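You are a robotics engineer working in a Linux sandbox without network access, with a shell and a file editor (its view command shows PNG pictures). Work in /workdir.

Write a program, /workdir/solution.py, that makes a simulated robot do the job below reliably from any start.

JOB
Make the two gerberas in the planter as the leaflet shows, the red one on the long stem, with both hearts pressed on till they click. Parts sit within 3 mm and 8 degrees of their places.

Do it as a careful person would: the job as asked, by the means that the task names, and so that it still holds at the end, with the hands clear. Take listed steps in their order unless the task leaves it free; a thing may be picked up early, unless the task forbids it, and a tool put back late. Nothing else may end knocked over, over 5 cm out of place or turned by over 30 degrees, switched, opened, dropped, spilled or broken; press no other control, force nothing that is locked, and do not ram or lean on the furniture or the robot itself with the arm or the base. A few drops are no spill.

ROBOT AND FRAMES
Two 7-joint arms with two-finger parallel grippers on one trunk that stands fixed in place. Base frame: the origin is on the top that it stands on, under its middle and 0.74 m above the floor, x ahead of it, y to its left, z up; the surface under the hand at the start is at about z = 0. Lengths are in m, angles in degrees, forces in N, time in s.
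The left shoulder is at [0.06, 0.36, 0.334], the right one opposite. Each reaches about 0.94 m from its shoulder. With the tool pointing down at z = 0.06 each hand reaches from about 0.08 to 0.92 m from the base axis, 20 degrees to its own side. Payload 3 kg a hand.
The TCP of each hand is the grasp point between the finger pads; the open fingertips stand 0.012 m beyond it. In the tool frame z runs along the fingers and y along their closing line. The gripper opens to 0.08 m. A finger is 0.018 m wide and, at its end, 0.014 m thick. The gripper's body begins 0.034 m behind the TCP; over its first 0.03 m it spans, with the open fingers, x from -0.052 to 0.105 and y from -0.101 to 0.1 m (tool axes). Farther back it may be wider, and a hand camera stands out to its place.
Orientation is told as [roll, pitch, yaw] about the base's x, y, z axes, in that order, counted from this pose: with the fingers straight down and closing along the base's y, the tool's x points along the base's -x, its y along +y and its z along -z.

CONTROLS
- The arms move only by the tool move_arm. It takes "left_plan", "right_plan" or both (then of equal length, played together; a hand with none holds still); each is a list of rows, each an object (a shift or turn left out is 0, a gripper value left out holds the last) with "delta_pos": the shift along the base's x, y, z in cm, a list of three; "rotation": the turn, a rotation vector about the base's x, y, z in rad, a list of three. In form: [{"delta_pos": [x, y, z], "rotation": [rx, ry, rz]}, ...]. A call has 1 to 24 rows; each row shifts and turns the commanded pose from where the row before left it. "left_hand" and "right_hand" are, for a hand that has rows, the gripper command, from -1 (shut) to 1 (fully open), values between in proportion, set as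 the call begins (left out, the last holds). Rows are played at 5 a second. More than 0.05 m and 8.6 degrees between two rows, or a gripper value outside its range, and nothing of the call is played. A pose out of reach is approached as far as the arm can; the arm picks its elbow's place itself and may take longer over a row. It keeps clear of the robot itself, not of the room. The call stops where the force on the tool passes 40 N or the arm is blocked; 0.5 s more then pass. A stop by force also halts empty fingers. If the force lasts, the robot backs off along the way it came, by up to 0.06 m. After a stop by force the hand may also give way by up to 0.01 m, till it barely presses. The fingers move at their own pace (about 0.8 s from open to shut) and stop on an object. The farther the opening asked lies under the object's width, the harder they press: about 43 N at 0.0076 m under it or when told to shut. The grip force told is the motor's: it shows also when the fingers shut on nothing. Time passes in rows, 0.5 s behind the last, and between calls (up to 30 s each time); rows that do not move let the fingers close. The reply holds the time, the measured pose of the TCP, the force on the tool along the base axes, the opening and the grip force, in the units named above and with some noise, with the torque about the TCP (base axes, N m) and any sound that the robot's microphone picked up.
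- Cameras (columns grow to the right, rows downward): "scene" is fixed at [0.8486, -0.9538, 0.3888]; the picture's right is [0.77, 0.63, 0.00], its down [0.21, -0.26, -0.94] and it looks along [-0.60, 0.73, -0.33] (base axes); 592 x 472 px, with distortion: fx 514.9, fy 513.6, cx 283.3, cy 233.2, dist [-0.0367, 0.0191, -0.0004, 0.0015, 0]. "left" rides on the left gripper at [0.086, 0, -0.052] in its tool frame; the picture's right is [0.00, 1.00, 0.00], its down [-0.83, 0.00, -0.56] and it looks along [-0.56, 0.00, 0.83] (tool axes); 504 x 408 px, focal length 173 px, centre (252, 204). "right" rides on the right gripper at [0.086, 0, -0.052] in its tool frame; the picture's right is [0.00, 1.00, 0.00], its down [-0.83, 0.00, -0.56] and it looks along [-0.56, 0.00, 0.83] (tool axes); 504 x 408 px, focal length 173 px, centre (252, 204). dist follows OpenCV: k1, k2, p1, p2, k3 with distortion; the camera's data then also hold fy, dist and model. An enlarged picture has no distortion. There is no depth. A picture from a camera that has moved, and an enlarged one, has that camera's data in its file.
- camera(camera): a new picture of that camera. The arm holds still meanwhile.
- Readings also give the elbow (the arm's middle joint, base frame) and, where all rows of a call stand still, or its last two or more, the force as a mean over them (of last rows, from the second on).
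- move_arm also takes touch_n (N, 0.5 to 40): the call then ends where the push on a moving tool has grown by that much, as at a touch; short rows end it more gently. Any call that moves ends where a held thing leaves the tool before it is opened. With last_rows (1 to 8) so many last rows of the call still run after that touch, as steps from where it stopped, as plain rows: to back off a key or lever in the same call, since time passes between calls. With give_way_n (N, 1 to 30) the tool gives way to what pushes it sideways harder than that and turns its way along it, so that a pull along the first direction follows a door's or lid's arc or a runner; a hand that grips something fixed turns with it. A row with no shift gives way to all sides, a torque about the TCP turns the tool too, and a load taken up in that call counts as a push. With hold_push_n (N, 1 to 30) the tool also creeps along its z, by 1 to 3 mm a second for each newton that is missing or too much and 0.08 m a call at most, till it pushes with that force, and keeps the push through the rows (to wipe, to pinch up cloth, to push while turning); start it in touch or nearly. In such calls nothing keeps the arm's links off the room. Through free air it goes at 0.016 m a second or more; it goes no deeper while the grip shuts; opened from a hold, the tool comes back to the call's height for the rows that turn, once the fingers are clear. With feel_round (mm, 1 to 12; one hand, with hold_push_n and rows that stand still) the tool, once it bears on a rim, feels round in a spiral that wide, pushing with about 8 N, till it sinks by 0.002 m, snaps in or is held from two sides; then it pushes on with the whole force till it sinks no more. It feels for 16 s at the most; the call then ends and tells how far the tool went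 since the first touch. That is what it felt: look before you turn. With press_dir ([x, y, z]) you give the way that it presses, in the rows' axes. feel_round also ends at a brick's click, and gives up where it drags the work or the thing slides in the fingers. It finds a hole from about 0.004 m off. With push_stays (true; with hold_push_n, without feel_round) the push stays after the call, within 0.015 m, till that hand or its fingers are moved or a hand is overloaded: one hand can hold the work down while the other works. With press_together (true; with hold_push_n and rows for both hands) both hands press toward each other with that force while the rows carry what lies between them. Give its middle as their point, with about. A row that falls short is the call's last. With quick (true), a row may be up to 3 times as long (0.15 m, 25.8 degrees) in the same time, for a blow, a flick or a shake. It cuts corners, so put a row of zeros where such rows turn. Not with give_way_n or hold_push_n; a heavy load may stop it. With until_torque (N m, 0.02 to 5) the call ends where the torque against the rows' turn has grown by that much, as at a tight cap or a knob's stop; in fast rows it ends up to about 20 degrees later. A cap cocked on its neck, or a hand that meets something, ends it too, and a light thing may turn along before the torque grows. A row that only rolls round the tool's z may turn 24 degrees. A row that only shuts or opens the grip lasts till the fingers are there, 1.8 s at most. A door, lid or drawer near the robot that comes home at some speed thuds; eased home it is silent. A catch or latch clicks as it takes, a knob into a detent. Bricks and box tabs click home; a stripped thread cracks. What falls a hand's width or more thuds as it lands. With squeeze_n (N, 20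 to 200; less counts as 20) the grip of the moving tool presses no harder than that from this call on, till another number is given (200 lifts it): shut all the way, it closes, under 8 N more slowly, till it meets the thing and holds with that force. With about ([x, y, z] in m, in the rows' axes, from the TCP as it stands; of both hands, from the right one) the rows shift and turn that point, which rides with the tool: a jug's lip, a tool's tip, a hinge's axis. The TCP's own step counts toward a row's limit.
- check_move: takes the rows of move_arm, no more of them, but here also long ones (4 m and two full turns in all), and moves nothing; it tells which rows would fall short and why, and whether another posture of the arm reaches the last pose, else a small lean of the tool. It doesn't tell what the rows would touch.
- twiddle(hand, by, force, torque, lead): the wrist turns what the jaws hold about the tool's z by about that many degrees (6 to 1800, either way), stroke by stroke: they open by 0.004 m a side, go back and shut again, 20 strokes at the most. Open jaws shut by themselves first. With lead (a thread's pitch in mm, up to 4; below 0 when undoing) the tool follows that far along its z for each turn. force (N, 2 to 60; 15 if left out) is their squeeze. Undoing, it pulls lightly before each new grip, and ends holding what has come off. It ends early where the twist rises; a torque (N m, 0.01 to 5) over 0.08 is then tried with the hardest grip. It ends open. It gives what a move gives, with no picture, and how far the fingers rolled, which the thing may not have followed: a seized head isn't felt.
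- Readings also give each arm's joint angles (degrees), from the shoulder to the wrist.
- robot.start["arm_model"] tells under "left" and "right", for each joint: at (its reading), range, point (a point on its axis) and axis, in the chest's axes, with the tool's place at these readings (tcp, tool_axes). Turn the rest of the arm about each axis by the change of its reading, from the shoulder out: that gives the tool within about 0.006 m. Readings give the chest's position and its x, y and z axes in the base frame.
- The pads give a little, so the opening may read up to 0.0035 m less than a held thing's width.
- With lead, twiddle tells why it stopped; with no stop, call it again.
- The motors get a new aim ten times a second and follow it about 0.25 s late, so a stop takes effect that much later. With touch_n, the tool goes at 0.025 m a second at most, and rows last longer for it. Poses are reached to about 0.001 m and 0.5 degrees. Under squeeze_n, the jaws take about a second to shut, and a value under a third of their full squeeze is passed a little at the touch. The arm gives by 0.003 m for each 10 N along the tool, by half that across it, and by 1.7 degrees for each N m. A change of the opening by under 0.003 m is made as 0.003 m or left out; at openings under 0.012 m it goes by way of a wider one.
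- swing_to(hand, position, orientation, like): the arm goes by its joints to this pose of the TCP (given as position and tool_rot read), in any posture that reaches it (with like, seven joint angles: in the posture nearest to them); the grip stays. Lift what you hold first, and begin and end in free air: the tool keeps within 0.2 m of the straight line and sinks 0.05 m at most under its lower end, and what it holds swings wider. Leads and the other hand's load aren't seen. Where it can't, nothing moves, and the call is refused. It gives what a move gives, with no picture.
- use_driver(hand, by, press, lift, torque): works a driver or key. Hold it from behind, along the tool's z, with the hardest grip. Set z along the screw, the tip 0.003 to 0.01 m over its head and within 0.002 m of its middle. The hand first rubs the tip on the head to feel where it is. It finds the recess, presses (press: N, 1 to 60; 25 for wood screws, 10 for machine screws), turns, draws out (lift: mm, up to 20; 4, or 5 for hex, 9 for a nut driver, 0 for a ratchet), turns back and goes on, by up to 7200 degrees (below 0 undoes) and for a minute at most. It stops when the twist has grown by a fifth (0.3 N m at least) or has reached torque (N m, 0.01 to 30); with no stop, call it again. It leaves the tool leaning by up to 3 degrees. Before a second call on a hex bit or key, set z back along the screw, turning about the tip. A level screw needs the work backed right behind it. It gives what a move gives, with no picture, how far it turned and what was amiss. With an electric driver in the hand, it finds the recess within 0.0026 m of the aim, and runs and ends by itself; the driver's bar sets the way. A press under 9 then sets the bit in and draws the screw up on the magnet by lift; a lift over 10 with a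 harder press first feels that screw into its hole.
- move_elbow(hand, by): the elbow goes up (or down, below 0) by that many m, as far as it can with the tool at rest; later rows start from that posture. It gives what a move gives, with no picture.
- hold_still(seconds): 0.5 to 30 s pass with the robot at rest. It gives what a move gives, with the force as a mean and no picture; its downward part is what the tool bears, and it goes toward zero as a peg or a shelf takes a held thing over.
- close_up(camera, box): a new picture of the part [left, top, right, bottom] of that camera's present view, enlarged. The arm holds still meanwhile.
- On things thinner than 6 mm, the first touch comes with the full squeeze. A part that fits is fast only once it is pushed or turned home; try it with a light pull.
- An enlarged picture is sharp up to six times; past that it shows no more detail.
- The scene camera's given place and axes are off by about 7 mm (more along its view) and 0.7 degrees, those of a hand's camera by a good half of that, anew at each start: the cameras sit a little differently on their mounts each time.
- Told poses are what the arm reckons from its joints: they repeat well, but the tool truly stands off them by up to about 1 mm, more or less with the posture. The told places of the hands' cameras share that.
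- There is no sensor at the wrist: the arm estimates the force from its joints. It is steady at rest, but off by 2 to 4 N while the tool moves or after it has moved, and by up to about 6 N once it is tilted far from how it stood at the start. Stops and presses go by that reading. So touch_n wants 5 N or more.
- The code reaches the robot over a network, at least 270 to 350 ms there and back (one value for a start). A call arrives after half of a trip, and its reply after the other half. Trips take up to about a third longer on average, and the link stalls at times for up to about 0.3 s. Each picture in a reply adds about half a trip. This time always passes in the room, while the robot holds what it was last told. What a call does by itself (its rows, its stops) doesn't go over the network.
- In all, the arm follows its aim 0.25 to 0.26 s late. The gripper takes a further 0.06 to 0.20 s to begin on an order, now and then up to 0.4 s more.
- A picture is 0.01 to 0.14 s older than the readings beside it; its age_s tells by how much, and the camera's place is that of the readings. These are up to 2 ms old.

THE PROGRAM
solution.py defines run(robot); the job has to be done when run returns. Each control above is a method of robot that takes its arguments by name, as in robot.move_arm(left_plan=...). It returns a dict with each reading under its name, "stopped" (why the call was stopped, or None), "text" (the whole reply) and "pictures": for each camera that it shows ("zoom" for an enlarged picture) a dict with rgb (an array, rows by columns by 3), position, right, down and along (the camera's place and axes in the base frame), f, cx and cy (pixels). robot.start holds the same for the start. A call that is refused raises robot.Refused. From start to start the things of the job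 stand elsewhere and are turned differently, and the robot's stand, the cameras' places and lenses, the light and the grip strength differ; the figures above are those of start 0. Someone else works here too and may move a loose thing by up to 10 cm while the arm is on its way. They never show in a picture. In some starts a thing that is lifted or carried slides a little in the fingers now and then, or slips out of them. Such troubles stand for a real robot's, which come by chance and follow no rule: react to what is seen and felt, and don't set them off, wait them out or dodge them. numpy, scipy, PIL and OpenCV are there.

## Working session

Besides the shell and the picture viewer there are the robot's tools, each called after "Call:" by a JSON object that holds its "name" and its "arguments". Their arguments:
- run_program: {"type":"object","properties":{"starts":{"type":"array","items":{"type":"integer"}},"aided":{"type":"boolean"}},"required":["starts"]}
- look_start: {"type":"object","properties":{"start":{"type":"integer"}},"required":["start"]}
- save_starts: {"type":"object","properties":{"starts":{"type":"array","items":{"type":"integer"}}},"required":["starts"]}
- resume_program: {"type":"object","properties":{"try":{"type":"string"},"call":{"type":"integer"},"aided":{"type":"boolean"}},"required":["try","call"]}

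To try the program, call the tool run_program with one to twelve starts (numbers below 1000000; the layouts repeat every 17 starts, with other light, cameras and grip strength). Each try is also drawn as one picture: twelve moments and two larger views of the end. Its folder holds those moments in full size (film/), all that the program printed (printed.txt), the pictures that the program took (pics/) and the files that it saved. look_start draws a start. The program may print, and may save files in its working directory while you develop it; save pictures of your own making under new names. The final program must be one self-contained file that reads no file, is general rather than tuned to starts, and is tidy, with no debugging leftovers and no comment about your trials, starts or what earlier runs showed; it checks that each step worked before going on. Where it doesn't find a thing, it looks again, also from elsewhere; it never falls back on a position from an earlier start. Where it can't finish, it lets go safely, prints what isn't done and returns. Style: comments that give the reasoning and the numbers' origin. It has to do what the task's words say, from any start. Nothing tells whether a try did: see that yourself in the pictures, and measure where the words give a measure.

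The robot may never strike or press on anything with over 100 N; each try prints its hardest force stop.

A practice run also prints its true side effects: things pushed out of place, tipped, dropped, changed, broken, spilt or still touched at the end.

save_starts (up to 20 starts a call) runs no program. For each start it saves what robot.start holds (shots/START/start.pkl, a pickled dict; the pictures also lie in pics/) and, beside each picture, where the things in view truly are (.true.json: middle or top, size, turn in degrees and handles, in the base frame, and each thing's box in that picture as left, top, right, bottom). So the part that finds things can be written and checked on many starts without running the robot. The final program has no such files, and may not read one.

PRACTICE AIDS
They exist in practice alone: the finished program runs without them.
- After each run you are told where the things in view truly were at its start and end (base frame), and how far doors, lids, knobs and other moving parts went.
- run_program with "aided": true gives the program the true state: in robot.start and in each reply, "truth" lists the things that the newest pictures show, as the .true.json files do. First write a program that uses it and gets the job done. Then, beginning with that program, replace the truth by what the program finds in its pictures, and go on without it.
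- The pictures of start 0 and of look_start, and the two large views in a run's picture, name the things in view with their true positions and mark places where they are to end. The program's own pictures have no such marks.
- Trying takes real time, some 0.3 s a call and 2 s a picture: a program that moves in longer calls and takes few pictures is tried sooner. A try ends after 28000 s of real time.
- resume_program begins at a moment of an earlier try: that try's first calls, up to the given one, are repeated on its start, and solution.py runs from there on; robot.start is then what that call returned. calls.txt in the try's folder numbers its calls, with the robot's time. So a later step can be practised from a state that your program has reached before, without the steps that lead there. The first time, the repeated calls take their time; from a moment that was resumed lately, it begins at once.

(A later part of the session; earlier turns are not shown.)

```bash
cd /workdir; sed -n 1,400p src/f_job.py
```

```text
# ---------------------------------------------------------------- routes

# held: where the part is to lie in the tool's axes. direct: whether it can then go straight to its flower.
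Grasp = namedtuple("Grasp", "worth hand held direct")

PLACING_PITCHES = (0, 0.25, 0.5)            # a lowered camera would see the held part too flat
FETCHING_PITCHES = PLACING_PITCHES + (-0.18, -0.35, 0.68, 0.85)     # beyond these the hand meets the table

# Grips for fallen parts, the best first, as pitches at which the part would stand upright.
RIM_PITCHES = (np.pi, -2.89, 2.94, -2.64, 2.79, -2.29, 1.2, -0.9, 1.57, -1.2)
SHAFT_PITCHES = (-1.57, -1.75, -1.35, -2.05, -1.05, 1.57, 1.75, 1.35)


def camera_side(axes):
    return np.cross(UP, axes[..., 1])


def pick_route(part, held, under=()):
    """First look, way in and grip; and a second look from where the camera is nearly above the part."""
    camera = np.linalg.norm(np.cross(CAMERA - held.point, held.axis))
    opening = min(held.width + 0.014 + 2 * abs(held.point[1]), JAWS)

    def places(axes):
        grip = part.point - axes @ held.point
        away = part.axis if part.kind in STEMS and part.axis[2] > 0.7 else -axes[..., 2]
        if held.width < JAWS:
            return [grip + distance * away for distance in (0.1, 0.06, 0.03, 0)]
        # The jaws come down where the ring is narrower than they are, and slide on to it.
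        off = grip - part.point
        off = 0.014 * unit(off - part.axis * dot(off, part.axis)[..., None])
        return [grip + off + distance * away for distance in (0.1, 0.05, 0)] + [grip]

    def aside(axes):
        return places(axes)[-1] + 0.04 * UP - (camera - 0.025) * camera_side(axes)

    # However the part lies, the hand has to come from above and keep its fingertips off the table.
    axes = tipped(part.axis) @ tool_axes(YAWS, upright_pitch(held))
    tips = places(axes)[-1][:, 2] + 0.012 * axes[:, 2, 2] - abs(axes[:, 2, :2]) @ [0.009, opening / 2 + 0.014]
    # The part may lie close to others without harm, as it only rises from among them.
    load = [(x, y, z, radius - 0.02) for x, y, z, radius in held.balls() if part.kind not in STEMS]
    return Route(axes[(axes[:, 2, 2] < -0.6) & (tips > 0.001)], places, aside, dict(load=load, skip=[part, *under], opening=opening))


def laying_route(held, spot):
    """The way down to a spot of the table, with the part as nearly upright as may be; or else lying flat."""
    pitch = upright_pitch(held)
    if held.kind in STEMS or abs(pitch) > UPSIDE_DOWN:
        pitch -= np.sign(pitch) * (np.pi / 2 if held.kind in STEMS else np.pi)
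    pitch = np.clip(pitch, min(FETCHING_PITCHES), max(FETCHING_PITCHES))
    up = tool_axes(0, pitch)[2]
    lowest = min(held.point @ up, held.foot() @ up - held.kind.radius * np.linalg.norm(np.cross(held.axis, up)))

    def places(axes):
        return [spot - level(axes @ held.middle()) + (height - lowest) * UP for height in (0.08, 0.01, 0)]

    return Route(tool_axes(YAWS, pitch), places, None, dict(load=held.balls(), opening=min(held.width + 0.014, JAWS)))


def passing_route(part, held, distances):
    """The way of either hand to a part that is passed from one to the other in free air."""
    def places(axes):
        return [part.point - axes @ held.point - distance * axes[..., 2] for distance in distances]

    return Route(tipped(part.axis) @ tool_axes(YAWS[::6], upright_pitch(held)), places, None, dict(opening=JAWS))


def place_route(held, mouth, depth, skip):
    """First look, way down and seat for a held part whose foot goes in at the mouth; and a second look."""
    camera = CAMERA - held.foot()
    above, beside = camera @ held.axis, np.linalg.norm(np.cross(camera, held.axis))

    def past_the_part(axes, height, least):
        back = ((held.kind.radius + 0.012) * (height + above) - beside * height) / above
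        return mouth - axes @ held.foot() + height * UP - max(back, least) * camera_side(axes)

    def places(axes):
        first = past_the_part(axes, 0.04 if held.kind in STEMS else 0.09, 0)
        return [first] + [mouth - axes @ held.foot() + height * UP for height in (0.06, 0.01, -depth)]

    def aside(axes):
        return past_the_part(axes, 0.03, beside - 0.025)

    scene = dict(load=held.balls(), skip=skip, opening=held.kind.width + 0.012)
    return Route(tool_axes(YAWS, upright_pitch(held)), places, aside, scene)


def ease(room, hand, route):
    """The gap with which a hand can follow a route; beyond 2 cm it makes no difference."""
    return min(max([way.gap for way in postures(room, hand, route)], default=-1), 0.02)


# ---------------------------------------------------------------- the two arms at the table

class Bench:
    """Getting about, and knowing where things are."""

    def __init__(self, robot):
        readings = {key: value for key, value in robot.start.items() if key.startswith(("left_", "right_"))}
        left, right = self.hands = [Hand(robot, name, readings) for name in ("left", "right")]
        left.other, right.other = right, left
        self.room = Room()
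        self.flowers = ([], [])     # the parts fitted, from the stem up: yellow flower, red flower
        self.sockets = None
        self.table = None           # an outline within which there surely is table
        self.resting = set()

    def loose(self, kind=None):
        fitted = self.flowers[0] + self.flowers[1]
        return [part for part in self.room.parts if part not in fitted and kind in (None, part.kind)]

    def wanted(self, kind):
        """How many parts of a kind must be lying about."""
        used = self.flowers[0] + self.flowers[1] + [hand.held for hand in self.hands if hand.held]
        return sum(step.count(kind) for step in STEPS) - sum(part.kind is kind for part in used)

    def follow(self, hand, goals):
        """Swing to the first of some postures to which there is a free way."""
        for goal in goals:
            way = joint_path(self.room, hand, goal, load=hand.load())
            if way is not None:
                self.resting.discard(hand)
                for station in way:
                    hand.swing(station)
                return True
        return False

    def withdraw(self, hand):
        """Leave the other arm room to turn."""
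        if hand not in self.resting and in_its_sweep(hand, hand.q):
            q = high_stations(hand.arm, [hand.q[6]])
            q = q[~in_its_sweep(hand, q) & (gaps(self.room, hand, q, load=hand.load(), other_q=hand.other.q) > AMPLE)]
            self.follow(hand, q[np.argsort(np.linalg.norm(q - hand.q, axis=1))][:3])

    def rest(self, hand, keep_clear):
        """Have an arm wait where it leaves the other one these postures."""
        best = max([gap for _, gap in rest_postures(self.room, hand, keep_clear)[:1]], default=0)
        if hand not in self.resting or arms_apart(hand, hand.q, keep_clear).min() < min(best, 0.045) - 0.005:
            self.withdraw(hand.other)
            if self.follow(hand, [q for q, _ in rest_postures(self.room, hand, keep_clear)[:4]]):
                self.resting.add(hand)
        return hand in self.resting

    def travel(self, hand, q):
        """Bring a hand to the first of some postures, with the other arm out of the way of them all."""
        for _ in range(2):
            if self.rest(hand.other, q) and self.follow(hand, q[:1]):
                return
            self.rest(hand, hand.other.q[None])
        raise Trouble(f"no free way for the {hand.name} arm")

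    def approach(self, hand, route):
        """Go to a route's first place in the best posture. Returns the tool's axes."""
        for _ in range(6):
            way = next(iter(postures(self.room, hand, route)), None)
            if way is None:
                break
            hand.bound_for = hand.arm.frames(way.q[-1])[6]
            try:
                self.travel(hand, way.q)
                if hand.can_go(*route.places(way.axes)[1:]):
                    return way.axes
            except Slipped:
                raise
            except Trouble as trouble:
                print(trouble)
            hand.shun()
        raise Trouble(f"the {hand.name} hand has no room there")

    # ------------------------------------------------------------ looking round

    def survey(self):
        """Find the leaflet, which tells where the wall is; then all the rest; then set the cameras up."""
        views = {hand: [hand.seen_through(hand.lens)] for hand in self.hands}
        pairs = []
        for spin, lift in ((0, 0.1), (1.0, 0.08), (-2.0, -0.08)):
            for hand in self.hands:
                if spin:
                    hand.go(hand.tcp, turn(2, spin) @ hand.axes, wary=True)
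                    views[hand].append(hand.look())
                hand.go(hand.tcp + lift * (UP + 0.5 * unit(level(hand.arm.shoulder - hand.tcp))))
                views[hand].append(hand.look())
                pairs.append(views[hand][-2:])
            self.room.leaflet = find_leaflet(pairs)
            if self.room.leaflet:
                break
        else:
            raise Trouble("the leaflet was not found")
        # Until the things are found, keep above the tallest of them.
        self.room.floor = LONG_STEM.height + 0.02
        overviews = self.take_stock()
        self.room.floor = 0.0
        middle, back, half = self.room.leaflet
        self.table = cv2.convexHull(np.float32([place[:2] for place in (
            [part.point for part in self.room.parts] + [hand.arm.shoulder for hand in self.hands]
            + [middle + side * half * np.cross(UP, back) for side in (-1, 1)])]))
        for hand in self.hands:
            try:
                self.calibrate(hand)
            except Trouble as trouble:
                print(trouble)
                return self.take_stock()
            for view in views[hand] + [view for seer, view in overviews if seer is hand]:
                view.eye, view.axes = hand.seated(view.eye, view.axes)
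        # The same pictures now place everything to about 2 mm.
        self.room.leaflet = find_leaflet(pairs + [(views[hand][-1], view) for hand, view in overviews]) or self.room.leaflet
        self.sockets = self.room.planter = self.room.block = None
        self.read([view for _, view in overviews])

    def take_stock(self):
        """Look down from high above, from more and more places until nothing is missing."""
        places, overviews = GRID[::10, ::10].reshape(-1, 3), []
        places = places[work_area(self.room, places) & (places[:, 0] > 0) & (abs(places[:, 1]) < 0.65)]
        for inward in (0.7, 0.1, 1.3):
            for hand in self.hands:
                self.withdraw(hand)
            free = [hand for hand in self.hands if not hand.held]
            for hand in free:
                goals = [held_high(-np.sign(hand.arm.shoulder[1]) * (inward + more)) for more in (0, 0.2, -0.2, 0.5, -0.5)]
                if self.follow(hand, [q for q in goals if gaps(self.room, hand, q, other_q=hand.other.q) > AMPLE]):
                    self.resting.add(hand)
            overviews += [(hand, hand.look_closely(places)) for hand in free if hand in self.resting]
            if overviews and self.read([view for _, view in overviews]):
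                break
        if self.sockets is None:
            raise Trouble("the planter was not found")
        return overviews

    def read(self, views):
        """Take the places of all things from some views. Tells whether all were found."""
        room, charts = self.room, [Chart(view, self.room) for view in views]
        if not self.find_planter(charts):
            return False
        room.parts = self.flowers[0] + self.flowers[1]
        for chart in charts:
            chart.cover_box(room.planter, PLANTER)
            for part in room.parts:
                chart.cover_part(part)
        block = find_box(charts, "wood", 0.02, BLOCK[:2], room.block)
        if block:
            room.block = (block[0] + BLOCK[2] * UP, block[1])
            room.parts += find_stems(charts, room.block, [kind for kind in STEMS if self.wanted(kind)])
            for chart in charts:
                chart.cover_box(room.block, BLOCK)
        # Large rings come before small ones, for which a half hidden one could be taken.
        kinds = [kind for step in STEPS for kind in step]
        for kind in dict.fromkeys(kinds[2:]):
            for chart in charts:
                for part in self.loose():
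                    chart.cover_part(part)
            room.parts += find_discs(charts, kind, self.wanted(kind))
        return bool(block) and all(len(self.loose(kind)) == self.wanted(kind) for kind in kinds)

    def find_planter(self, charts):
        """Place the sockets and the flowers in them: by the felt, or by the large rings once these hide it."""
        heads = [(flower[2], find_discs(charts, flower[2].kind, 1, flower[2].foot()[2]))
                 for flower in self.flowers if len(flower) > 2]
        if heads:
            shifts = [level(found[0].point - ring.point) for ring, found in heads if found]
            if not shifts:
                return False
            sockets = [self.sockets[0] + shifts[0], self.sockets[1] + shifts[-1]]
        else:
            box = find_box(charts, "green", PLANTER[2], FELT, self.room.planter)
            if box is None:
                return False
            # The planter is the same from both sides; seen from the robot, the red flower is to be on the left.
            to_red = np.cross(UP, box[0]) if self.sockets is None else self.sockets[1] - self.sockets[0]
            half = SOCKET_PITCH / 2 * heading(box[1]) * np.sign(heading(box[1]) @ to_red)
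            sockets = [box[0] + side * half + PLANTER[2] * UP for side in (-1, 1)]
        # What has been measured from close by is better than this, unless the planter has moved.
        if self.sockets is None or apart(np.array(sockets), self.sockets).max() > 0.008:
            for socket, flower in zip(sockets, self.flowers):
                for part in flower:
                    part.point = level(socket) + part.point[2] * UP
            x, y, _ = sockets[1] - sockets[0]
            self.sockets, self.room.planter = sockets, (np.mean(sockets, axis=0), np.arctan2(y, x))
        return True

    def calibrate(self, hand):
        """Find how the camera sits on the hand (off by some 4 mm and 0.4 degrees), from views of a hub.

        Turning the wrist shows the shift; views from several places with the same turn show the tilt."""
        def stations(ring, lift):
            return lambda axes: [ring.point + axes @ np.array(offset) + lift * UP for offset in (
                (0, 0, -0.23), (0.05, 0.06, -0.15), (0, 0, -0.07), (-0.07, 0, -0.07), (-0.04, -0.06, -0.15))]

        # Any hub will do that faces up: on the table, or else on a flower.
        rings = [part for part in self.room.parts if part.kind not in STEMS + (HEART,)
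                 and not any(part in flower[:-1] for flower in self.flowers)]
        options = [(way.worth - 0.15 * lift - 0.05 * (ring not in self.loose()), way, ring, lift)
                   for ring in rings for lift in (0, 0.05, 0.11)
                   for way in postures(self.room, hand, Route(tool_axes(YAWS), stations(ring, lift), None, dict(opening=0.08)))[:1]]
        if not options:
            raise Trouble(f"no ring for setting up the {hand.name} camera")
        _, way, ring, lift = max(options, key=lambda option: option[0])
        hand.shunned.append(hand.arm.frames(way.q[-1])[6])
        rolls = np.tile(way.q[0], (24, 1))
        rolls[:, 6] = np.linspace(hand.arm.low[6] + 0.1, hand.arm.high[6] - 0.1, 24)
        rolls = rolls[gaps(self.room, hand, rolls, opening=0.08) > 0.02]
        rolls = [rolls[np.argmax(np.cos(rolls[:, 6] - way.q[0, 6] - by))] for by in (2.1, -2.1) if len(rolls)]
        sightings = []
        for k, q in enumerate(rolls + list(way.q)):
            if k <= len(rolls):
                self.travel(hand, np.vstack([q, way.q]))
            else:
                hand.go(hand.arm.frames(q)[6][0])
            view = hand.look_at(ring.point, 0.04)
            ray, match = HUB_OUTLINE.sight(view, ring.point, UP, 0.025)
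            if match < 0.4:
                raise Lost(f"the {ring.kind.name} is not where it was")
            sightings.append((view.eye, view.axes, ray @ view.axes))

        def misses(x):
            seat = Rotation.from_rotvec(x[3:6]).as_matrix()
            return np.ravel([np.cross(axes @ seat @ ray, x[6:] - eye - axes @ x[:3]) for eye, axes, ray in sightings])

        # The scales are the doubts: of a sighting, of the seat as the robot's data give it, of the arm's height.
        fit = least_squares(lambda x: np.r_[misses(x) / 0.0002, x[:3] / 0.003, x[3:6] / 0.005, (x[8] - ring.point[2]) / 0.0005],
                            np.r_[np.zeros(6), ring.point], x_scale=0.001)
        if abs(misses(fit.x)).max() > 0.0007:
            raise Lost(f"the views for setting up the {hand.name} camera disagree")
        hand.mount, hand.calibrated, hand.shunned = fit.x[:6], True, []

    def measure(self, hand, route, axes, outline, point, name, axis=UP):
        """Where a thing is, from the route's first look and, if there is room, from the second."""
        aside = route.aside(axes)
        q, free = hand.arm.track(hand.q, np.linspace(hand.tcp, aside, 4) - hand.tcp)
        clear = free.min() > PLAY and gaps(self.room, hand, q, other_q=hand.other.q, low=True, **route.scene).min() > 0.008
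        eyes, rays, height = [], [], point[2]
        for reach in (0.015, 0.004):
            view = hand.look_at(point, reach + 0.025)
            ray, match = outline.sight(view, point, axis, reach)
            if match < 0.35:
                raise Lost(f"the {name} is not where it was")
            eyes, rays = eyes + [view.eye], rays + [ray]
            point, miss = meeting_point(eyes, rays, height, 0.0007)
            if len(rays) == 2 or not clear or not hand.can_go(aside):
                break
            hand.go(aside, wary=True)
        if miss > 0.0008:
            raise Lost(f"two views of the {name} disagree")
        return point

    def viewpoints(self, hand, place, skip):
        """Three postures from which the camera sees a place plainly and from well apart, and what they are worth."""
        ways = [way for out, above in ((0.13, 0.25), (0.2, 0.22), (0.15, 0.35), (0.03, 0.33)) for way in postures(
            self.room, hand, Route(tool_axes(YAWS[::3]), lambda axes: [place + axes @ ([out, 0, -above] - CAMERA)], None, dict(opening=0.08)))]
        if not ways:
            return 0, []
        eyes = np.array([hand.arm.frames(way.q[0])[6][0] + way.axes @ CAMERA for way in ways])
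        patch = place + 0.005 * UP + 0.015 * np.array([heading(a) for a in np.arange(5) * 0.4 * np.pi])
        lines = patch[:, None] + (eyes[:, None] - patch)[:, :, None] * np.linspace(0.02, 0.7, 50)[:, None]
        plain = (self.room.distance(lines, skip).min(-1) > 0.002).mean(-1)
        worth, sights, chosen = 1 + plain + 15 * np.array([way.worth for way in ways]), unit(eyes - place), []
        for _ in range(3):
            best = worth.argmax()
            chosen.append((worth[best], ways[best].q))
            worth = worth * np.minimum(np.linalg.norm(sights - sights[best], axis=1) / 0.7, 1)
        return sum(worth for worth, _ in chosen), [q for _, q in chosen]

    def look_round(self, place, reach, skip=()):
        """Enlarged views of all within reach of a place, from three sides."""
        (_, stations), hand = max(((self.viewpoints(hand, place, skip), hand) for hand in self.hands),
                                  key=lambda option: option[0][0] + 0.1 * (option[1] not in self.resting) + option[1].calibrated)
        views = []
        hand.grip(0.08)
        for q in sorted(stations, key=lambda q: q[0, 6]):
            self.travel(hand, q)
            views.append(hand.look_at(place, reach))
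        return views


# ---------------------------------------------------------------- the job

class Job(Bench):
    """Taking the parts and fitting them."""

    def __init__(self, robot):
        super().__init__(robot)
        self.holes = {}             # where each stem stood in the block
        self.undone = []

    def destination(self, kind, flower, room):
        """Where a part's foot goes in, how deep, and what it is meant to touch there."""
        if kind in STEMS:
            return self.sockets[flower], SOCKET_DEPTH, [room.planter]
        tip = self.sockets[flower] + (STEMS[flower].height - SOCKET_DEPTH) * UP
        rings = [step[flower] for step in STEPS].index(kind) - 1
        own = [part for part in room.parts if apart(part.point, tip) < 0.01]
        if self.flowers[flower]:
            tip = self.flowers[flower][0].point
        return tip, PIN - rings * SEPAL.height, own

    def in_bloom(self):
        """The room as it will be with both flowers standing."""
        room = Room()
        room.leaflet, room.planter, room.block = self.room.leaflet, self.room.planter, self.room.block
        room.parts = [part for part in self.loose() if part.kind not in STEMS]
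```

```bash
cd /workdir; sed -n 400,790p src/f_job.py
```

```text
        room.parts = [part for part in self.loose() if part.kind not in STEMS]
        for socket, stem in zip(self.sockets, STEMS):
            tip = socket + (stem.height - SOCKET_DEPTH) * UP
            room.parts += [Part(stem, tip), Part(LARGE_RED, tip - 0.019 * UP), Part(SMALL_RED, tip - 0.008 * UP)]
        return room

    def supports(self, part):
        """The planter or the block, if a part lies on top of it."""
        return [box for box in (self.room.planter, self.room.block) if box and part.middle()[2] > box[0][2]
                and part.kind not in STEMS and abs(part.axis[2]) > 0.97]

    def choose(self, room, part, flower=None):
        """The best grasp: one with which the part goes straight to its flower, else one to fetch it to a better place."""
        direct, fetch, placing = [], [], []
        for shift in (0, 0.021, -0.021):
            for pitch in FETCHING_PITCHES:
                for hand in self.hands:
                    # An upright tool grips best, and a hand that is at work already saves a change of arms.
                    cost = 0.008 * abs(pitch) + 0.15 * abs(shift) + 0.0005 * (hand in self.resting)
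                    held = as_gripped(part.kind, pitch, shift)
                    taking = ease(room, hand, pick_route(part, held, self.supports(part)))
                    fetch.append(Grasp(taking - cost, hand, held, False))
                    if flower is not None and pitch in PLACING_PITCHES and not shift:
                        fitting = ease(room, hand, place_route(held, *self.destination(part.kind, flower, room)))
                        direct.append(Grasp(min(taking, fitting) - cost, hand, held, True))
                        placing.append(fitting - cost)
                if max(grasp.worth for grasp in direct or fetch) > 0.018 - 0.008 * abs(pitch):
                    break
            if part.kind in STEMS or max(grasp.worth for grasp in fetch) > 0.012:
                break
        best, fetch = (max(grasps, key=lambda grasp: grasp.worth) for grasps in (direct or fetch, fetch))
        return best if part.kind in STEMS or best.worth > min(fetch.worth, max(placing, default=1)) - 0.005 else fetch

    def choose_fallen(self, part):
        """The best grasp for a part that doesn't face up."""
        grips = [by_the_rim(part.kind, pitch) for pitch in (SHAFT_PITCHES if part.kind in STEMS else RIM_PITCHES)]
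        return max((Grasp(min(ease(self.room, hand, pick_route(part, held, self.supports(part))), 0.01) - 0.0003 * rank, hand, held, False)
                    for rank, held in enumerate(grips) for hand in self.hands), key=lambda grasp: grasp.worth)

    def pick(self, part, grasp):
        hand, kind, route = grasp.hand, part.kind, pick_route(part, grasp.held, self.supports(part))
        if not hand.calibrated:
            self.calibrate(hand)
        hand.grip(route.scene["opening"])
        axes = self.approach(hand, route)
        # A part that doesn't face up has just been measured from three sides, and is taken as it was found.
        faces_up = part.axis[2] > 0.7
        if faces_up:
            part.point = self.measure(hand, route, axes, outline_of(kind), part.point, kind.name, part.axis)
        first, _, near, grip = route.places(axes)
        try:
            hand.go(near, axes, wary=True)
            hand.go(grip, wary=True)
            hand.settle(grip)
            held = Part(kind, (part.point - hand.tcp) @ hand.axes, part.axis @ hand.axes)
            hand.held = self.close_in_sight(hand, held) if faces_up else self.close_on_rim(hand, held, grasp.held.width)
        except Trouble as trouble:
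            part.sure = False
            hand.grip(route.scene["opening"])
            hand.go(hand.tcp + first - grip)
            raise Lost(str(trouble)) from None
        hand.askew = not part.stands()
        self.room.parts.remove(part)
        hand.go(first)
        if kind in STEMS:
            if part.stands():
                self.holes[kind] = level(part.point) + BLOCK[2] * UP
            hand.remeasure()

    @staticmethod
    def close_in_sight(hand, expected):
        """Close the fingers on a part, watching how it shifts. Returns it in the tool's axes."""
        seen = hand.sighted(expected, expected.axis)
        if np.linalg.norm(seen.point - expected.point) > 0.003:
            raise Trouble(f"the {seen.kind.name} has moved")
        # Seen this flat, an outline's small errors count for more; they drop out of the part's later shifts.
        hand.bias = expected.point - seen.point
        hand.grip(0)
        if not hand.holds(seen.width):
            raise Trouble(f"the fingers missed the {seen.kind.name}")
        expected.point[1] = 0
        held = hand.sighted(expected, expected.axis)
        held.point += hand.bias
        return held

    @staticmethod
    def close_on_rim(hand, held, width):
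        hand.grip(0)
        if hand.opening < 0.75 * width - 0.002:
            raise Trouble(f"the fingers missed the {held.kind.name}")
        held.point[1], held.width = 0, hand.opening
        return held

    def lower(self, hand, mouth, depth):
        """Thread the held part and bring it to bear on its seat."""
        kind, foot = hand.held.kind, hand.held.foot()
        # The chamfers catch it from 1.9 mm off; where it lands on the rim, a step to each side is tried.
        for along, beside in ((0, 0), (0.002, 0), (-0.002, 0), (0, 0.002), (0, -0.002)):
            hand.settle(mouth + 0.003 * UP + along * camera_side(hand.axes) + beside * hand.axes[:, 1], foot)
            # Heights are known to about 2 mm, and the arm gives by 2 mm under a few newtons.
            bears = hand.push(-(0.007 + depth) * UP, 7) or hand.push(-0.003 * UP, 7)
            short = hand.carried().foot()[2] - mouth[2] + depth
            if short < depth - 0.004:
                break
            hand.rise(0.005)
        # A heart bears 3 mm above its seat until it is pressed.
        if bears and short < (0.004 if kind is HEART else 0.003):
            return
        hand.rise(depth - short + 0.03)
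        if not bears:
            raise Lost(f"there was nothing under the {kind.name}")
        hand.askew = True
        raise Trouble(f"the {kind.name} stopped {1000 * short:.0f} mm short of its seat")

    def press_home(self, hand, mouth):
        """Press the held heart down, in steps of some 7 N, until it clicks. That takes under 20 N."""
        start = hand.force[2]
        while not hand.clicked() and hand.force[2] - start < 26 and hand.strain[2] > -0.02:
            if hand.push(level(mouth - hand.carried().foot()) - 0.004 * UP, 15) and not hand.strain.any():
                break
        hand.rise(0.0005)

    def thread(self, hand, flower, route):
        """Carry the held part to its flower and put it on its seat."""
        kind, fitted = hand.held.kind, self.flowers[flower]
        mouth, depth, _ = self.destination(kind, flower, self.room)
        axes = self.approach(hand, route)
        if kind in STEMS:
            mouth = self.sockets[flower] = self.measure(hand, route, axes, SOCKET_OUTLINE, mouth, "socket")
        else:
            mouth = fitted[0].point = self.measure(hand, route, axes, pin_outline(len(fitted) - 1), mouth, "stem's tip")
        hand.go(mouth + 0.03 * UP - axes @ hand.held.foot(), axes)
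        hand.remeasure()
        if abs(upright_pitch(hand.held) - np.arcsin(axes[2, 0])) > np.radians(2):
            raise Trouble(f"the {kind.name} has swung in the fingers")
        self.lower(hand, mouth, depth)
        if kind is HEART:
            self.press_home(hand, mouth)
        # The stem has 1 degree of play in its socket and stays as it is left, so it is set upright again.
        hand.go(hand.tcp + level(mouth - hand.carried().foot()))

    def sits(self, hand, part, flower):
        """Whether the camera shows a part as the topmost of its flower, rather than the one below it."""
        fitted = self.flowers[flower]
        tip, view = (fitted + [part])[0].point, hand.look_at(part.point, 0.035)
        outline, point = (HEART_OUTLINE, part.point) if part.kind is HEART else (pin_outline(len(fitted)), tip)
        without = pin_outline(len(fitted) - 1).sight(view, tip, UP, 0.005)[1] if fitted else 0
        return outline.sight(view, point, UP, 0.005)[1] > max(without, 0.3)

    def place(self, hand, flower, route):
        """Fit the held part, and see that it sits. One that slips out over its flower may well drop on to its seat."""
        kind, pitch, opening = hand.held.kind, upright_pitch(hand.held), route.scene["opening"]
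        hand.sounds, slipped = "", False
        try:
            self.thread(hand, flower, route)
        except Slipped as slip:
            if apart(hand.tcp, self.sockets[flower]) > 0.1:
                raise
            print(slip)
            slipped = True
        hand.let_go(opening)
        hand.rise(0.09)
        mouth, depth, skip = self.destination(kind, flower, self.room)
        part = Part(kind, mouth + (kind.height - depth) * UP)
        if slipped:
            self.approach(hand, place_route(as_gripped(kind, pitch), mouth, depth, skip))
        if not self.sits(hand, part, flower):
            raise Slipped(f"the {kind.name} is not on its seat")
        self.flowers[flower].append(part)
        self.room.parts.append(part)
        if kind is HEART and not hand.clicked():
            self.undone.append(f"no click was heard from the {COLOURS[flower]} flower's heart")
            self.press_again(hand, part, mouth, as_gripped(kind, pitch))
            if hand.clicked():
                self.undone.pop()

    def press_again(self, hand, heart, mouth, held):
        """Grip a heart that lies on its stem, from straight above, and press it home."""
        grip = heart.point + 0.003 * UP - hand.axes @ held.point
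        hand.go(grip + 0.04 * UP)
        try:
            hand.go(grip, wary=True)
            hand.grip(0)
            if hand.holds(HEART.width):
                hand.held = held
                self.press_home(hand, mouth)
        finally:
            hand.let_go(HEART.width + 0.012)
            hand.rise(0.09)

    def free_spot(self, hand, flower):
        """A bare place on the table that this hand reaches, and from which its part can go straight to its flower."""
        room, kind = self.in_bloom(), hand.held.kind
        room.parts += self.loose(SHORT_STEM) + self.loose(LONG_STEM)
        grid = GRID[::17, ::17].reshape(-1, 3)
        grid = grid[[cv2.pointPolygonTest(self.table, (x, y), True) > 0.02 for x, y, _ in grid]]
        free = np.minimum.reduce([room.distance(grid + 0.01 * UP)] + [to_plinth(grid, h.arm.shoulder) for h in self.hands])
        target = self.destination(kind, flower, room)
        placer = max(self.hands, key=lambda h: ease(room, h, place_route(as_gripped(kind, 0), *target)) + 0.002 * (h is hand))
        # Room of more than 8 cm is no better; then the nearer place wins, unless the arms have to fold up tight there.
        worth = (np.minimum(free - kind.radius, 0.08) - 0.05 * (apart(grid, hand.tcp) + apart(grid, target[0]))
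                 + 0.3 * np.minimum(grid[:, 0], 0.22))
        best, spot = SCANT, None
        for i in np.argsort(-worth):
            if best < 0.02 and free[i] > kind.radius + 0.015:
                gap = ease(room, placer, pick_route(Part(kind, grid[i] + kind.height * UP), as_gripped(kind, 0)))
                if gap > best:
                    gap = min(gap, ease(self.room, hand, laying_route(hand.held, grid[i])))
                if gap > best:
                    best, spot = gap, grid[i]
        if spot is None:
            raise Trouble(f"no place to lay the {kind.name} down")
        return spot

    def lay_down(self, hand, flower):
        """Put the held part on a free spot of the table."""
        kind, route = hand.held.kind, laying_route(hand.held, self.free_spot(hand, flower))
        axes = self.approach(hand, route)
        first, near, _ = route.places(axes)
        hand.go(near, axes, wary=True)
        hand.push(-0.015 * UP, 6)
        hand.go(hand.tcp)
        part = hand.carried()
        if kind not in STEMS:
            part = Part(kind, level(part.middle()) + kind.height * UP)
        part.sure = kind not in STEMS and hand.carried().axis[2] > 0.98
        self.room.parts.append(part)
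        hand.let_go(route.scene["opening"])
        hand.go(first)

    def meeting(self, giver, held):
        """Postures for the two hands, facing each other with their fingers crosswise, to pass a part; or None."""
        taker, best, found = giver.other, 0.012, None
        toward = unit(taker.arm.shoulder - giver.arm.shoulder)
        for x, z in ((0.4, 0.45), (0.3, 0.6), (0.3, 0.42), (0.42, 0.6), (0.22, 0.7), (0.33, 0.75), (0.2, 0.55)):
            for lean in ((0, 0, 0), (0, 0, 0.7), (0.6, 0, 0), (-0.6, 0, 0), (0, 0, -0.5), (0, 0, 1.7), (0, 0, -1.7)):
                part = Part(held.kind, (x, 0, z), unit(toward + lean))
                ours, theirs = (postures(self.room, hand, passing_route(part, grip, distances))
                                for hand, grip, distances in ((giver, giver.held, [0]), (taker, held, [0.1, 0.05, 0])))
                pairs = [(one, two) for one in ours for two in theirs
                         if abs(one.axes[:, 1] @ two.axes[:, 1]) < 0.1 or held.kind in STEMS]
                for one, two in sorted(pairs, key=lambda pair: -pair[0].worth - pair[1].worth)[:40]:
                    balls = [hand.arm.balls(q) for hand, q in ((giver, one.q), (taker, two.q[-1:]))]
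                    between = between_balls(*[x for middles, radii, link in balls for x in (middles[0, link < 7], radii[link < 7])])
                    gap = min(one.gap, two.gap, between.min())
                    if gap > best:
                        best, found = gap, (one, two)
                if best > 0.025:
                    return found
        return found

    def hand_over(self, giver):
        """Pass a part that is held the wrong way up to the other hand, which takes it from its top. Tells whether it could."""
        taker, kind = giver.other, giver.held.kind
        # The two arms' reckonings differ by up to 2 mm, so the fingertips stay that much farther from the petals.
        held = as_gripped(kind, 0, lowest=0.0035 if kind is HEART else PETALS + 0.0022)
        ways = self.meeting(giver, held)
        if ways is None:
            return False
        taker.grip(kind.width + 0.014)
        self.travel(giver, ways[0].q)
        axes = ways[1].axes
        giver.go(giver.arm.frames(ways[0].q[0])[6][0], ways[0].axes)
        if not self.follow(taker, ways[1].q[:1]):
            raise Trouble(f"no free way for the {taker.name} arm")
        grip = giver.carried().point - axes @ held.point
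        try:
            taker.go(grip - 0.025 * axes[:, 2], axes)
            taker.go(grip, wary=True)
            taker.grip(0)
            if not taker.holds(kind.width):
                raise Trouble(f"the {taker.name} hand missed the {kind.name}")
            giver.let_go(min(giver.held.width + 0.02, JAWS))
            taker.held, taker.askew = held, True
        finally:
            if not taker.held:
                taker.grip(kind.width + 0.014)
            taker.go(grip - (0.14 if kind in STEMS else 0.1) * axes[:, 2])
        return True

    def put_back(self, hand):
        """Stand the held stem in its hole in the block again."""
        kind = hand.held.kind
        route = place_route(hand.held, self.holes[kind], BLOCK[2], [self.room.block])
        axes = self.approach(hand, route)
        hand.go(route.places(axes)[-2], axes, wary=True)
        hand.push(-(BLOCK[2] + 0.013) * UP, 6)
        hand.go(hand.tcp)
        self.room.parts.append(Part(kind, level(hand.carried().point) + kind.height * UP))
        hand.let_go(route.scene["opening"])
        hand.rise(0.09)

    def clear_the_way(self):
        """Move one of the parts that the standing flowers would make hard to get at. Tells whether there was one."""
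        for part in self.loose():
            if part.kind not in STEMS:
                later = self.choose(self.in_bloom(), part).worth
                if later < 0.008:
                    grasp = self.choose(self.room, part)
                    if grasp.worth > max(later + 0.004, -0.01):
                        self.pick(part, grasp)
                        self.lay_down(grasp.hand, int(part.kind.colour == "red"))
                        return True
        return False

    def advance(self, kind, flower):
        """One try at the next part of a flower: it ends fitted, or laid where it is easier to take."""
        hand = next((hand for hand in self.hands if hand.held), None)
        if hand is None:
            if not self.flowers[0] and self.clear_the_way():
                return
            if not self.loose(kind):
                raise Lost(f"the {kind.name} was not found")
            grasp, part = max(((self.choose(self.room, part, flower), part) for part in self.loose(kind)),
                              key=lambda option: option[0].worth + 0.1 * option[0].direct)
            self.pick(part, grasp)
            hand = grasp.hand
            if not grasp.direct:
                return self.lay_down(hand, flower)
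        route = place_route(hand.held, *self.destination(kind, flower, self.room))
        fit_to_place = kind in STEMS or (not hand.askew and upright_pitch(hand.held) > -0.1)
        if hand.held.kind is kind and fit_to_place and ease(self.room, hand, route) > 0:
            self.place(hand, flower, route)
        else:
            self.lay_down(hand, flower)

    def fit(self, kind, flower):
        before, lost = len(self.flowers[flower]), False
        for _ in range(12):
            try:
                if lost:
                    self.take_stock()
                lost = False
                self.advance(kind, flower)
            except Trouble as trouble:
                print(trouble)
                lost = lost or isinstance(trouble, Lost)
            if len(self.flowers[flower]) > before:
                for hand in self.hands:
                    hand.shunned = []
                return
        raise Trouble(f"the {kind.name} could not be fitted")

    def work(self):
        self.survey()
        for step in STEPS:
            for flower, kind in enumerate(step):
                self.fit(kind, flower)

    def leave(self):
        """Put down what is still held, and raise both arms clear of the work."""
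        for hand in sorted(self.hands, key=lambda hand: not hand.held):
            try:
                if hand.held:
                    hand.shunned = []
                    self.lay_down(hand, 0)
            except Trouble as trouble:
                print(trouble)
            try:
                if hand.held:
                    # With no better place, it is let go straight below, where it first touches.
                    hand.push(-hand.carried().foot()[2] * UP, 6)
                    hand.go(hand.tcp)
                    hand.let_go(0.05)
                    hand.rise(0.06)
                if self.room.leaflet:
                    self.rest(hand, hand.other.q[None])
            except Trouble as trouble:
                print(trouble)

    def report(self):
        missing = [f"the {COLOURS[flower]} flower lacks its " + ", ".join(step[flower].name for step in STEPS[len(parts):])
                   for flower, parts in enumerate(self.flowers) if len(parts) < len(STEPS)]
        print("Not done: " + "; ".join(missing + self.undone) if missing + self.undone else "Both gerberas are made.")


def run(robot):
    job = Job(robot)
    try:
        job.work()
    except Trouble as trouble:
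        print(trouble)
    finally:
        job.leave()
        job.report()
```

```bash
cd /workdir; for f in build.py dev_truth.py dev_log.py dev_run.py dev_turn.py dd.py ed.py lg.py mm.py; do echo "#### $f"; cat $f; done
```

```text
#### build.py
import sys,glob
extra=sys.argv[1:]
src=''.join(open(f).read() for f in sorted(glob.glob('/workdir/src/*.py')))
open('/workdir/solution.py','w').write(src+''.join(open(f).read() for f in extra))
#### dev_truth.py

# ---- development only: the room from the true state
NAMES={'short green stem':SHORT_STEM,'long green stem':LONG_STEM,'green sepal ring':SEPAL,'large yellow petal ring':LARGE_YELLOW,'large red petal ring':LARGE_RED,'small yellow petal ring':SMALL_YELLOW,'small red petal ring':SMALL_RED,'brown flower heart':HEART}
def room_from_truth(job,T,first=True):
    room=job.room
    for t in T:
        c=np.array(t['centre']); yaw=np.radians(t['yaw'])
        if t['name']=='leaflet':
            back=heading(yaw+np.pi/2); back*=np.sign(back@c)
            room.leaflet=(level(c)-back*0.0965,back,0.215)
        elif t['name']=='stick planter':
            if room.planter is None or apart(room.planter[0],c)>0.004:
                room.planter=(level(c)+UP*.052,yaw)
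                s=[room.planter[0]+k*0.0595*heading(yaw) for k in(-1,1)]
                job.sockets=sorted(s,key=lambda p:p[1])
        elif t['name']=='stem block': room.block=(level(c)+UP*.03,yaw)
        elif t['name'] in NAMES:
            k=NAMES[t['name']]; p=level(c)+UP*k.height
            if t['foot_top_z'][0]>0.01 or t['tilt']>10: continue
            old=[o for o in job.loose(k) if apart(o.point,p)<0.12]
            if old and (not first or min(apart(o.point,p) for o in old)<.01): min(old,key=lambda o:apart(o.point,p)).point=p
            elif not any(h.held and h.held.kind is k and apart(h.tcp,p)<0.02 for h in job.hands): room.parts.append(Part(k,p))
    if first:
        m,b,_=room.leaflet; pts=[p.point for p in room.parts]+[m+k*.21*np.cross(UP,b) for k in(-1,1)]+[h.arm.shoulder for h in job.hands]
        job.table=cv2.convexHull(np.array(pts,np.float32)[:,:2].copy())
#### dev_log.py

# ---- development only: a log of the calls
import pickle,time
class Logged:
    def __init__(self,robot):
        self.robot=robot; self.start=robot.start; self.Refused=robot.Refused; self.n=0; self.pics=0; self.truth=robot.start.get('truth'); self.file=open('log.txt','w'); self.t0=time.time()
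    def __getattr__(self,name):
        def call(**k):
            import sys
            who=[]; f=sys._getframe(2)
            while f and len(who)<3:
                if f.f_code.co_name not in('call','run','<lambda>','<module>','_run_code','_run_module_code','run_path','_run_module_as_main'): who.append(f.f_code.co_name)
                f=f.f_back
            try: r=getattr(self.robot,name)(**k)
            except self.Refused as e:
                print('REFUSED',name,e,k.get('hand'),np.round(k.get('position',0),3),np.round(k.get('like',0)),file=self.file,flush=True); raise
            self.n+=1
            if r.get('truth') is not None and r.get('pictures'): self.truth=r['truth']
            n=k.get('hand') or k.get('camera') or ('left' if 'left_plan' in k else 'right')
            line=f"{self.n} {time.time()-self.t0:.0f}s {name} {n} {'<'.join(who)}"
            if name in('camera','close_up'): self.pics+=1; line+=f' #{self.pics}'
            if n+'_position' in r:
                line+=f" t={r['clock']} {r[n+'_position']} {r[n+'_tool_rot']} F{r[n+'_wrist_force']} w={r[n+'_width']} q={np.round(r[n+'_joint angles']).astype(int).tolist()}".replace(', ',',')
                if 'like' in k: line+=' dq=%.1f'%abs(np.array(k['like'])-r[n+'_joint angles']).max()
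            extra={a:b for a,b in r.items() if a not in self.start and 'mean' not in a and a not in('truth','pictures','taken','every row is in reach') and 'allow a turn' not in a and 'times' not in a}
            print(line,r.get('stopped') or '',extra or '',file=self.file,flush=True)
            return r
        return call
#### dev_run.py

import sys
def note(*a): print(*a,file=LOG[0].file,flush=True)
LOG=[]
_print=print
def print(*a,**k):
    _print(*a,**k)
    if 'file' not in k: _print('>>>',*a,file=LOG[0].file,flush=True)
_sight=Outline.sight
def sight(self,view,point,axis,reach):
    ray,m=_sight(self,view,point,axis,reach); d=point-view.eye; off=ray*(d@axis/(ray@axis))-d; who=sys._getframe(1).f_code.co_name
    LOG[0].cases.append(dict(pic=LOG[0].pics,eye=view.eye,axes=view.axes,f=view.f,middle=view.middle,point=point,axis=axis,reach=reach,who=who,match=m,outline=(self.arcs,self.sides,self.rough,self.leaning)))
    note('   sight %.2f'%m,(off*1000).round(1),who); return ray,m
Outline.sight=sight
def odd():
    for t in LOG[0].truth or []:
        if t['name'] in NAMES and t['tilt']>3: note('>>> odd',t['name'],t['centre'],'yaw',t['yaw'],'tilt',t['tilt'],t['foot_top_z'])
_read=Bench.read
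def read(self,views):
    r=_read(self,views); note('READ',r,[(p.kind.name[:9],*p.point[:2].round(3).tolist()) for p in self.loose()],np.round(self.room.planter[0],3) if self.room.planter else None); odd(); return r
Bench.read=read
_pick=Job.pick
def pick(self,part,g): note('PICK',part.kind.name,part.point.round(3),g.hand.name,'worth %.3f'%g.worth,g[2:]); return _pick(self,part,g)
Job.pick=pick
_rem=Hand.remeasure
def remeasure(self):
    p,a=self.held.point.copy(),self.held.axis.copy(); _rem(self)
    note('SLIDE',((self.held.point-p)*1000).round(1),np.degrees(self.held.axis-a).round(1))
Hand.remeasure=remeasure
_lower=Job.lower
def lower(self,hand,mouth,depth):
    n=LOG[0].n; _lower(self,hand,mouth,depth); note('SHORT',hand.held.kind.name,round(1000*(hand.carried().foot()[2]-mouth[2]+depth),1),'calls',LOG[0].n-n,'off',(1000*(hand.carried().foot()-mouth)[:2]).round(1))
Job.lower=lower
_run=run
def run(robot):
    LOG.append(Logged(robot)); LOG[0].cases=[]
    try: _run(LOG[0])
    finally: pickle.dump(LOG[0].cases,open('cases.pkl','wb'))
#### dev_turn.py

def note(*a): print(*a,file=LOG[0].file,flush=True)
LOG=[]
def run(robot):
    L=Logged(robot); LOG.append(L); job=Job(L); job.survey(); room=job.room; data=[]
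    rng=np.random.default_rng(int(abs(room.planter[0][0])*1e6))
    pack=lambda v:dict(jpg=cv2.imencode('.png',v.rgb)[1],eye=v.eye,axes=v.axes,f=v.f,middle=v.middle)
    def state(): return dict(leaflet=room.leaflet,planter=room.planter,block=room.block,parts=[(p.kind.name,p.point,p.axis) for p in room.parts])
    def look(part,hand,way=None):
        kind=part.kind; room.parts.remove(part); at=part.middle()
        tt=[t for t in L.camera(camera=hand.name)['truth']+L.camera(camera='scene')['truth'] if NAMES.get(t['name']) is kind and not any(apart(np.array(t['centre']),p.middle())<.008 for p in job.loose(kind))]
        if not tt: print('gone'); return
        t=min(tt,key=lambda t:apart(np.array(t['centre']),at)); c=np.array(t['centre'])
        print('  ',kind.name,'went %.3f'%apart(c,at),c,'tilt',t['tilt'],'yaw',t['yaw'])
        aim=level(c)+rng.normal(0,.01,3)*[1,1,0]+.02*UP
        d=dict(kind=kind.name,truth=t,at=at,mode='turn',state=state(),aim=aim); room.parts.append(part); part.point=c+kind.height/2*UP
        d['views']=[pack(v) for v in job.look_round(aim,kind.radius+.05,[part])]; data.append(d); pickle.dump((data,[]),open('drop.pkl','wb'))
        a=np.radians(t['tilt']); part.axis=np.cos(a)*UP+np.sin(a)*(way if way is not None else heading(0)); part.point=c+part.axis*kind.height/2; d['axis']=part.axis; part.sure=True
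        return part
    def move(part,g,over=False):
        print(part.kind.name,g.hand.name,'worth %.3f'%g.worth,'grip %.2f'%upright_pitch(g.held))
        job.pick(part,g); h=g.hand; print('   width',h.opening)
        if job.hand_over(h): h=h.other; print('   handed',h.opening,h.tcp)
        job.lay_down(h,int(part.kind.colour=='red'))
        return look(room.parts[-1],h)
    def flip(part,hand):
        # upright part by its rim, then let go upside down
        job.pick(part,Grasp(0,hand,as_gripped(part.kind,0),False)); spot=job.free_spot(hand,0)
        r=Route(tool_axes(YAWS,1.75),lambda a:[spot+.13*UP],None,dict(load=hand.load())); g=hand.other
        held=hand.held; hand.held=Part(held.kind,held.foot(),-held.axis)
        take=by_the_rim(part.kind,np.pi); take=Part(part.kind,take.foot(),-take.axis); take.width=by_the_rim(part.kind,np.pi).width
        ways=job.meeting(hand,take); g.grip(min(take.width+.014,.08)); job.travel(hand,ways[0].q); hand.go(hand.arm.frames(ways[0].q[0])[6][0],ways[0].axes); job.follow(g,ways[1].q[:1])
        axes=ways[1].axes; grip=hand.carried().point-axes@take.point; off=grip-hand.carried().point; off-=axes[:,2]*(off@axes[:,2]); off=off*.55*(take.width==JAWS)
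        g.go(grip+off-.025*axes[:,2],axes); g.go(grip+off,wary=True); g.go(grip-off*.15,wary=True); g.grip(0); hand.let_go(.04); take.width=g.opening; g.held=take; print('   flip width',g.opening)
        g.go(grip-.1*axes[:,2]); job.lay_down(g,0); return look(room.parts[-1],g)
    for kind in (LARGE_YELLOW,SMALL_RED,HEART,SEPAL,LARGE_RED):
        try:
            w,_,hand,part=max((ease(room,h,pick_route(p,as_gripped(kind,0))),rng.random(),h,p) for h in job.hands for p in job.loose(kind))
            part=flip(part,hand)
            for _ in range(2):
                if part and part.axis[2]<.7:
                    g=job.choose_fallen(part); held=by_the_rim(kind,RIM_PITCHES[rng.integers(5)])
                    if ease(room,g.hand,pick_route(part,held))>.005: g=g._replace(held=held)
                    part=move(part,g)
        except Trouble as e:
            print('trouble',e)
            for h in job.hands:
                if h.held: h.let_go(.08)
#### dd.py
from lib import *
import glob,sys,time
K={k.name:k for s in STEPS for k in s}
def unpack(v): return View(dict(rgb=cv2.imdecode(v['jpg'],1),f=v['f'],cx=v['middle'][0]+.5,cy=v['middle'][1]+.5),v['eye'],v['axes'])
DATA=[];OVER=[]
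for f in sorted(glob.glob('runs/*/drop.pkl')):
    d,o=pickle.load(open(f,'rb'))
    for x in o: x['data']=d; x['run']=f
    DATA+=[dict(x,run=f) for x in d if len(x['views'])==3]; OVER+=o
def mkroom(s):
    r=Room(); r.leaflet,r.planter,r.block=s['leaflet'],s['planter'],s['block']; r.parts=[Part(K[k],p,a) for k,p,a in s['parts']]; return r
def grid(ims,name,c=6,w=336,h=272):
    ims=[cv2.resize(i,(w,h),interpolation=cv2.INTER_AREA) for i in ims]
    while len(ims)%c: ims.append(ims[0]*0)
    cv2.imwrite(name,np.vstack([np.hstack(ims[i:i+c]) for i in range(0,len(ims),c)])[...,::-1])
if __name__=='__main__':
    ims=[]
    for i in range(int(sys.argv[1]),min(int(sys.argv[2]),len(DATA))):
        for v in DATA[i]['views'][:2]:
            im=unpack(v).rgb.copy(); cv2.putText(im,'%d t%d'%(i,DATA[i]['truth']['tilt']),(5,30),0,1,(0,0,255),2); ims.append(im)
    grid(ims,'g1.png')
#### ed.py
def sub(f,a,b,n=1):
    s=open(f).read(); assert s.count(a)>=1,(f,a); assert n==0 or s.count(a)==1,(f,a,'many'); open(f,'w').write(s.replace(a,b))
def between(f,a,b,new):
    s=open(f).read(); i=s.index(a); j=s.index(b,i) if b else len(s); open(f,'w').write(s[:i]+new+s[j:])
A='src/a_kin.py'; B='src/b_plan.py'; C='src/c_fit.py'; H='src/d_hand.py'; F='src/e_find.py'; J='src/f_job.py'
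#### lg.py
# lg.py RUN [first last] : compact log
import sys,re
L=open(sys.argv[1]+'/log.txt').read().split('\n'); a,b=(int(sys.argv[2]),int(sys.argv[3])) if len(sys.argv)>3 else (None,None); n=0
for l in L:
    m=re.match(r'(\d+) \d+s (.*)',l)
    if m: n=int(m[1]); l=f'{n} {m[2]}'
    l=re.sub(r'; the commanded pose.*','',l).replace('move_arm ','').replace('the force on the tool changed by as much as was asked','touch')
    if a is None:
        if l.startswith(('PICK','>>>','SLIDE','SHORT','REFUSED')) or 'heard' in l: print(n,l[:150] if 'heard' not in l else 'heard '+l.split('heard')[1][:30])
    elif a<=n<=b and not ('check_move' in l and 'short' not in l) and 'look_closely' not in l:
        if len(sys.argv)<5: l=re.sub(r' q=\[.*?\]','',l)
        print(l[:420 if l.startswith('READ') else 200])
#### mm.py
# mm.py RUN k1 k2 ... : the program's k-th pictures (the # numbers of log.txt)
import sys,cv2,glob,numpy as np
run=sys.argv[1]; ims=[]; F=sorted([f for f in glob.glob(f'{run}/pics/*.png') if '/000_' not in f],key=lambda f:int(f.split('/')[-1].split('_')[0]))
for n in sys.argv[2:]:
    im=cv2.resize(cv2.imread(F[int(n)-1]),(504,408)); cv2.putText(im,n,(4,18),0,.6,(255,0,0),2); ims.append(im)
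c=min(len(ims),4)
while len(ims)%c: ims.append(ims[0]*0)
cv2.imwrite('m1.png',np.vstack([np.hstack(ims[i:i+c]) for i in range(0,len(ims),c)]))
```

```bash
cd /workdir; ls runs; cat mock.py | head -120
```

```text
002_start11
003_start11
004_start11
005_start5
006_start13
007_start10
008_start5
009_start5
010_start5
011_start0
011_start18
012_start34
012_start35
012_start36
012_start37
012_start38
012_start39
012_start40
012_start41
012_start42
013_start43
013_start44
013_start45
013_start46
013_start47
013_start48
013_start49
013_start50
014_start51
015_start51
016_start51
017_start51
018_start51
018_start52
019_start52
020_start53
020_start54
020_start56
020_start57
020_start64
020_start67
021_start51
022_start67
023_start6
024_start3
024_start9
025_start101
025_start103
025_start107
025_start108
026_start103
026_start107
026_start108
027_start39
027_start40
028_start40
029_start40
030_start40
import pickle,time,sys,copy
for f in 'src/a_kin.py src/b_plan.py src/c_fit.py src/d_hand.py src/e_find.py src/f_job.py dev_truth.py'.split(): exec(compile(open(f).read(),f,'exec'))
from truth import truth
class Mock:
    class Refused(Exception): pass
    def __init__(s,n):
        s.start=pickle.load(open(f'shots/{n}/start.pkl','rb')); s.A={k:Arm(k,s.start) for k in('left','right')}
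        s.q={k:np.radians(s.start[k+'_joint angles'])*s.A[k].sign for k in s.A}; s.w={k:.08 for k in s.A}; s.n=0; s.swings=0
    def reply(s):
        s.n+=1; r={'stopped':None,'text':''}
        for k,a in s.A.items():
            p,R=a.frames(s.q[k])[6]; r[k+'_position']=p.tolist(); r[k+'_tool_rot']=Rotation.from_matrix(R@TOOL_DOWN).as_euler('xyz',degrees=True).tolist()
            r[k+'_joint angles']=np.degrees(s.q[k]*a.sign).tolist(); r[k+'_width']=s.w[k]
        return r
    def swing_to(s,hand,position,orientation,like): s.swings+=1; s.q[hand]=np.radians(like)*s.A[hand].sign; return s.reply()
    def check_move(s,**k): return {'stopped':None}
    def move_arm(s,touch_n=None,**k):
        for n,a in s.A.items():
            if n+'_hand' in k: s.w[n]=(k[n+'_hand']+1)*.04
            if n+'_plan' in k:
                p,R=a.frames(s.q[n])[6]
                for row in k[n+'_plan']:
                    p=p+np.array(row.get('delta_pos',[0,0,0]))/100; R=Rotation.from_rotvec(row.get('rotation',[0,0,0])).as_matrix()@R
                if k[n+'_plan']!=[{}]:
                    s.q[n]=track(a,s.q[n],p,R)
        return s.reply()
def jac(arm,q):
    F=arm.frames(q); p=F[6][0]; J=np.zeros((6,7))
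    for k,(o,r) in enumerate(F):
        ax=r[:,1] if k%2 else r[:,2]
        if k==6: o=p
        J[:3,k]=np.cross(ax,p-o); J[3:,k]=ax
    return J
def track(arm,q,p1,a1,W=np.ones(7)):
    p0,a0=arm.frames(q)[6]; rv=Rotation.from_matrix(a1@a0.T).as_rotvec(); n=int(np.linalg.norm(p1-p0)/.01+np.linalg.norm(rv)/.05)+2
    for t in np.r_[np.linspace(0,1,n)[1:],1,1]:
        p,a=arm.frames(q)[6]; e=np.r_[p0+t*(p1-p0)-p,Rotation.from_matrix(Rotation.from_rotvec(t*rv).as_matrix()@a0@a.T).as_rotvec()]
        q=q+W*(np.linalg.pinv(jac(arm,q)*W)@e)
    return q
rows=[]
```

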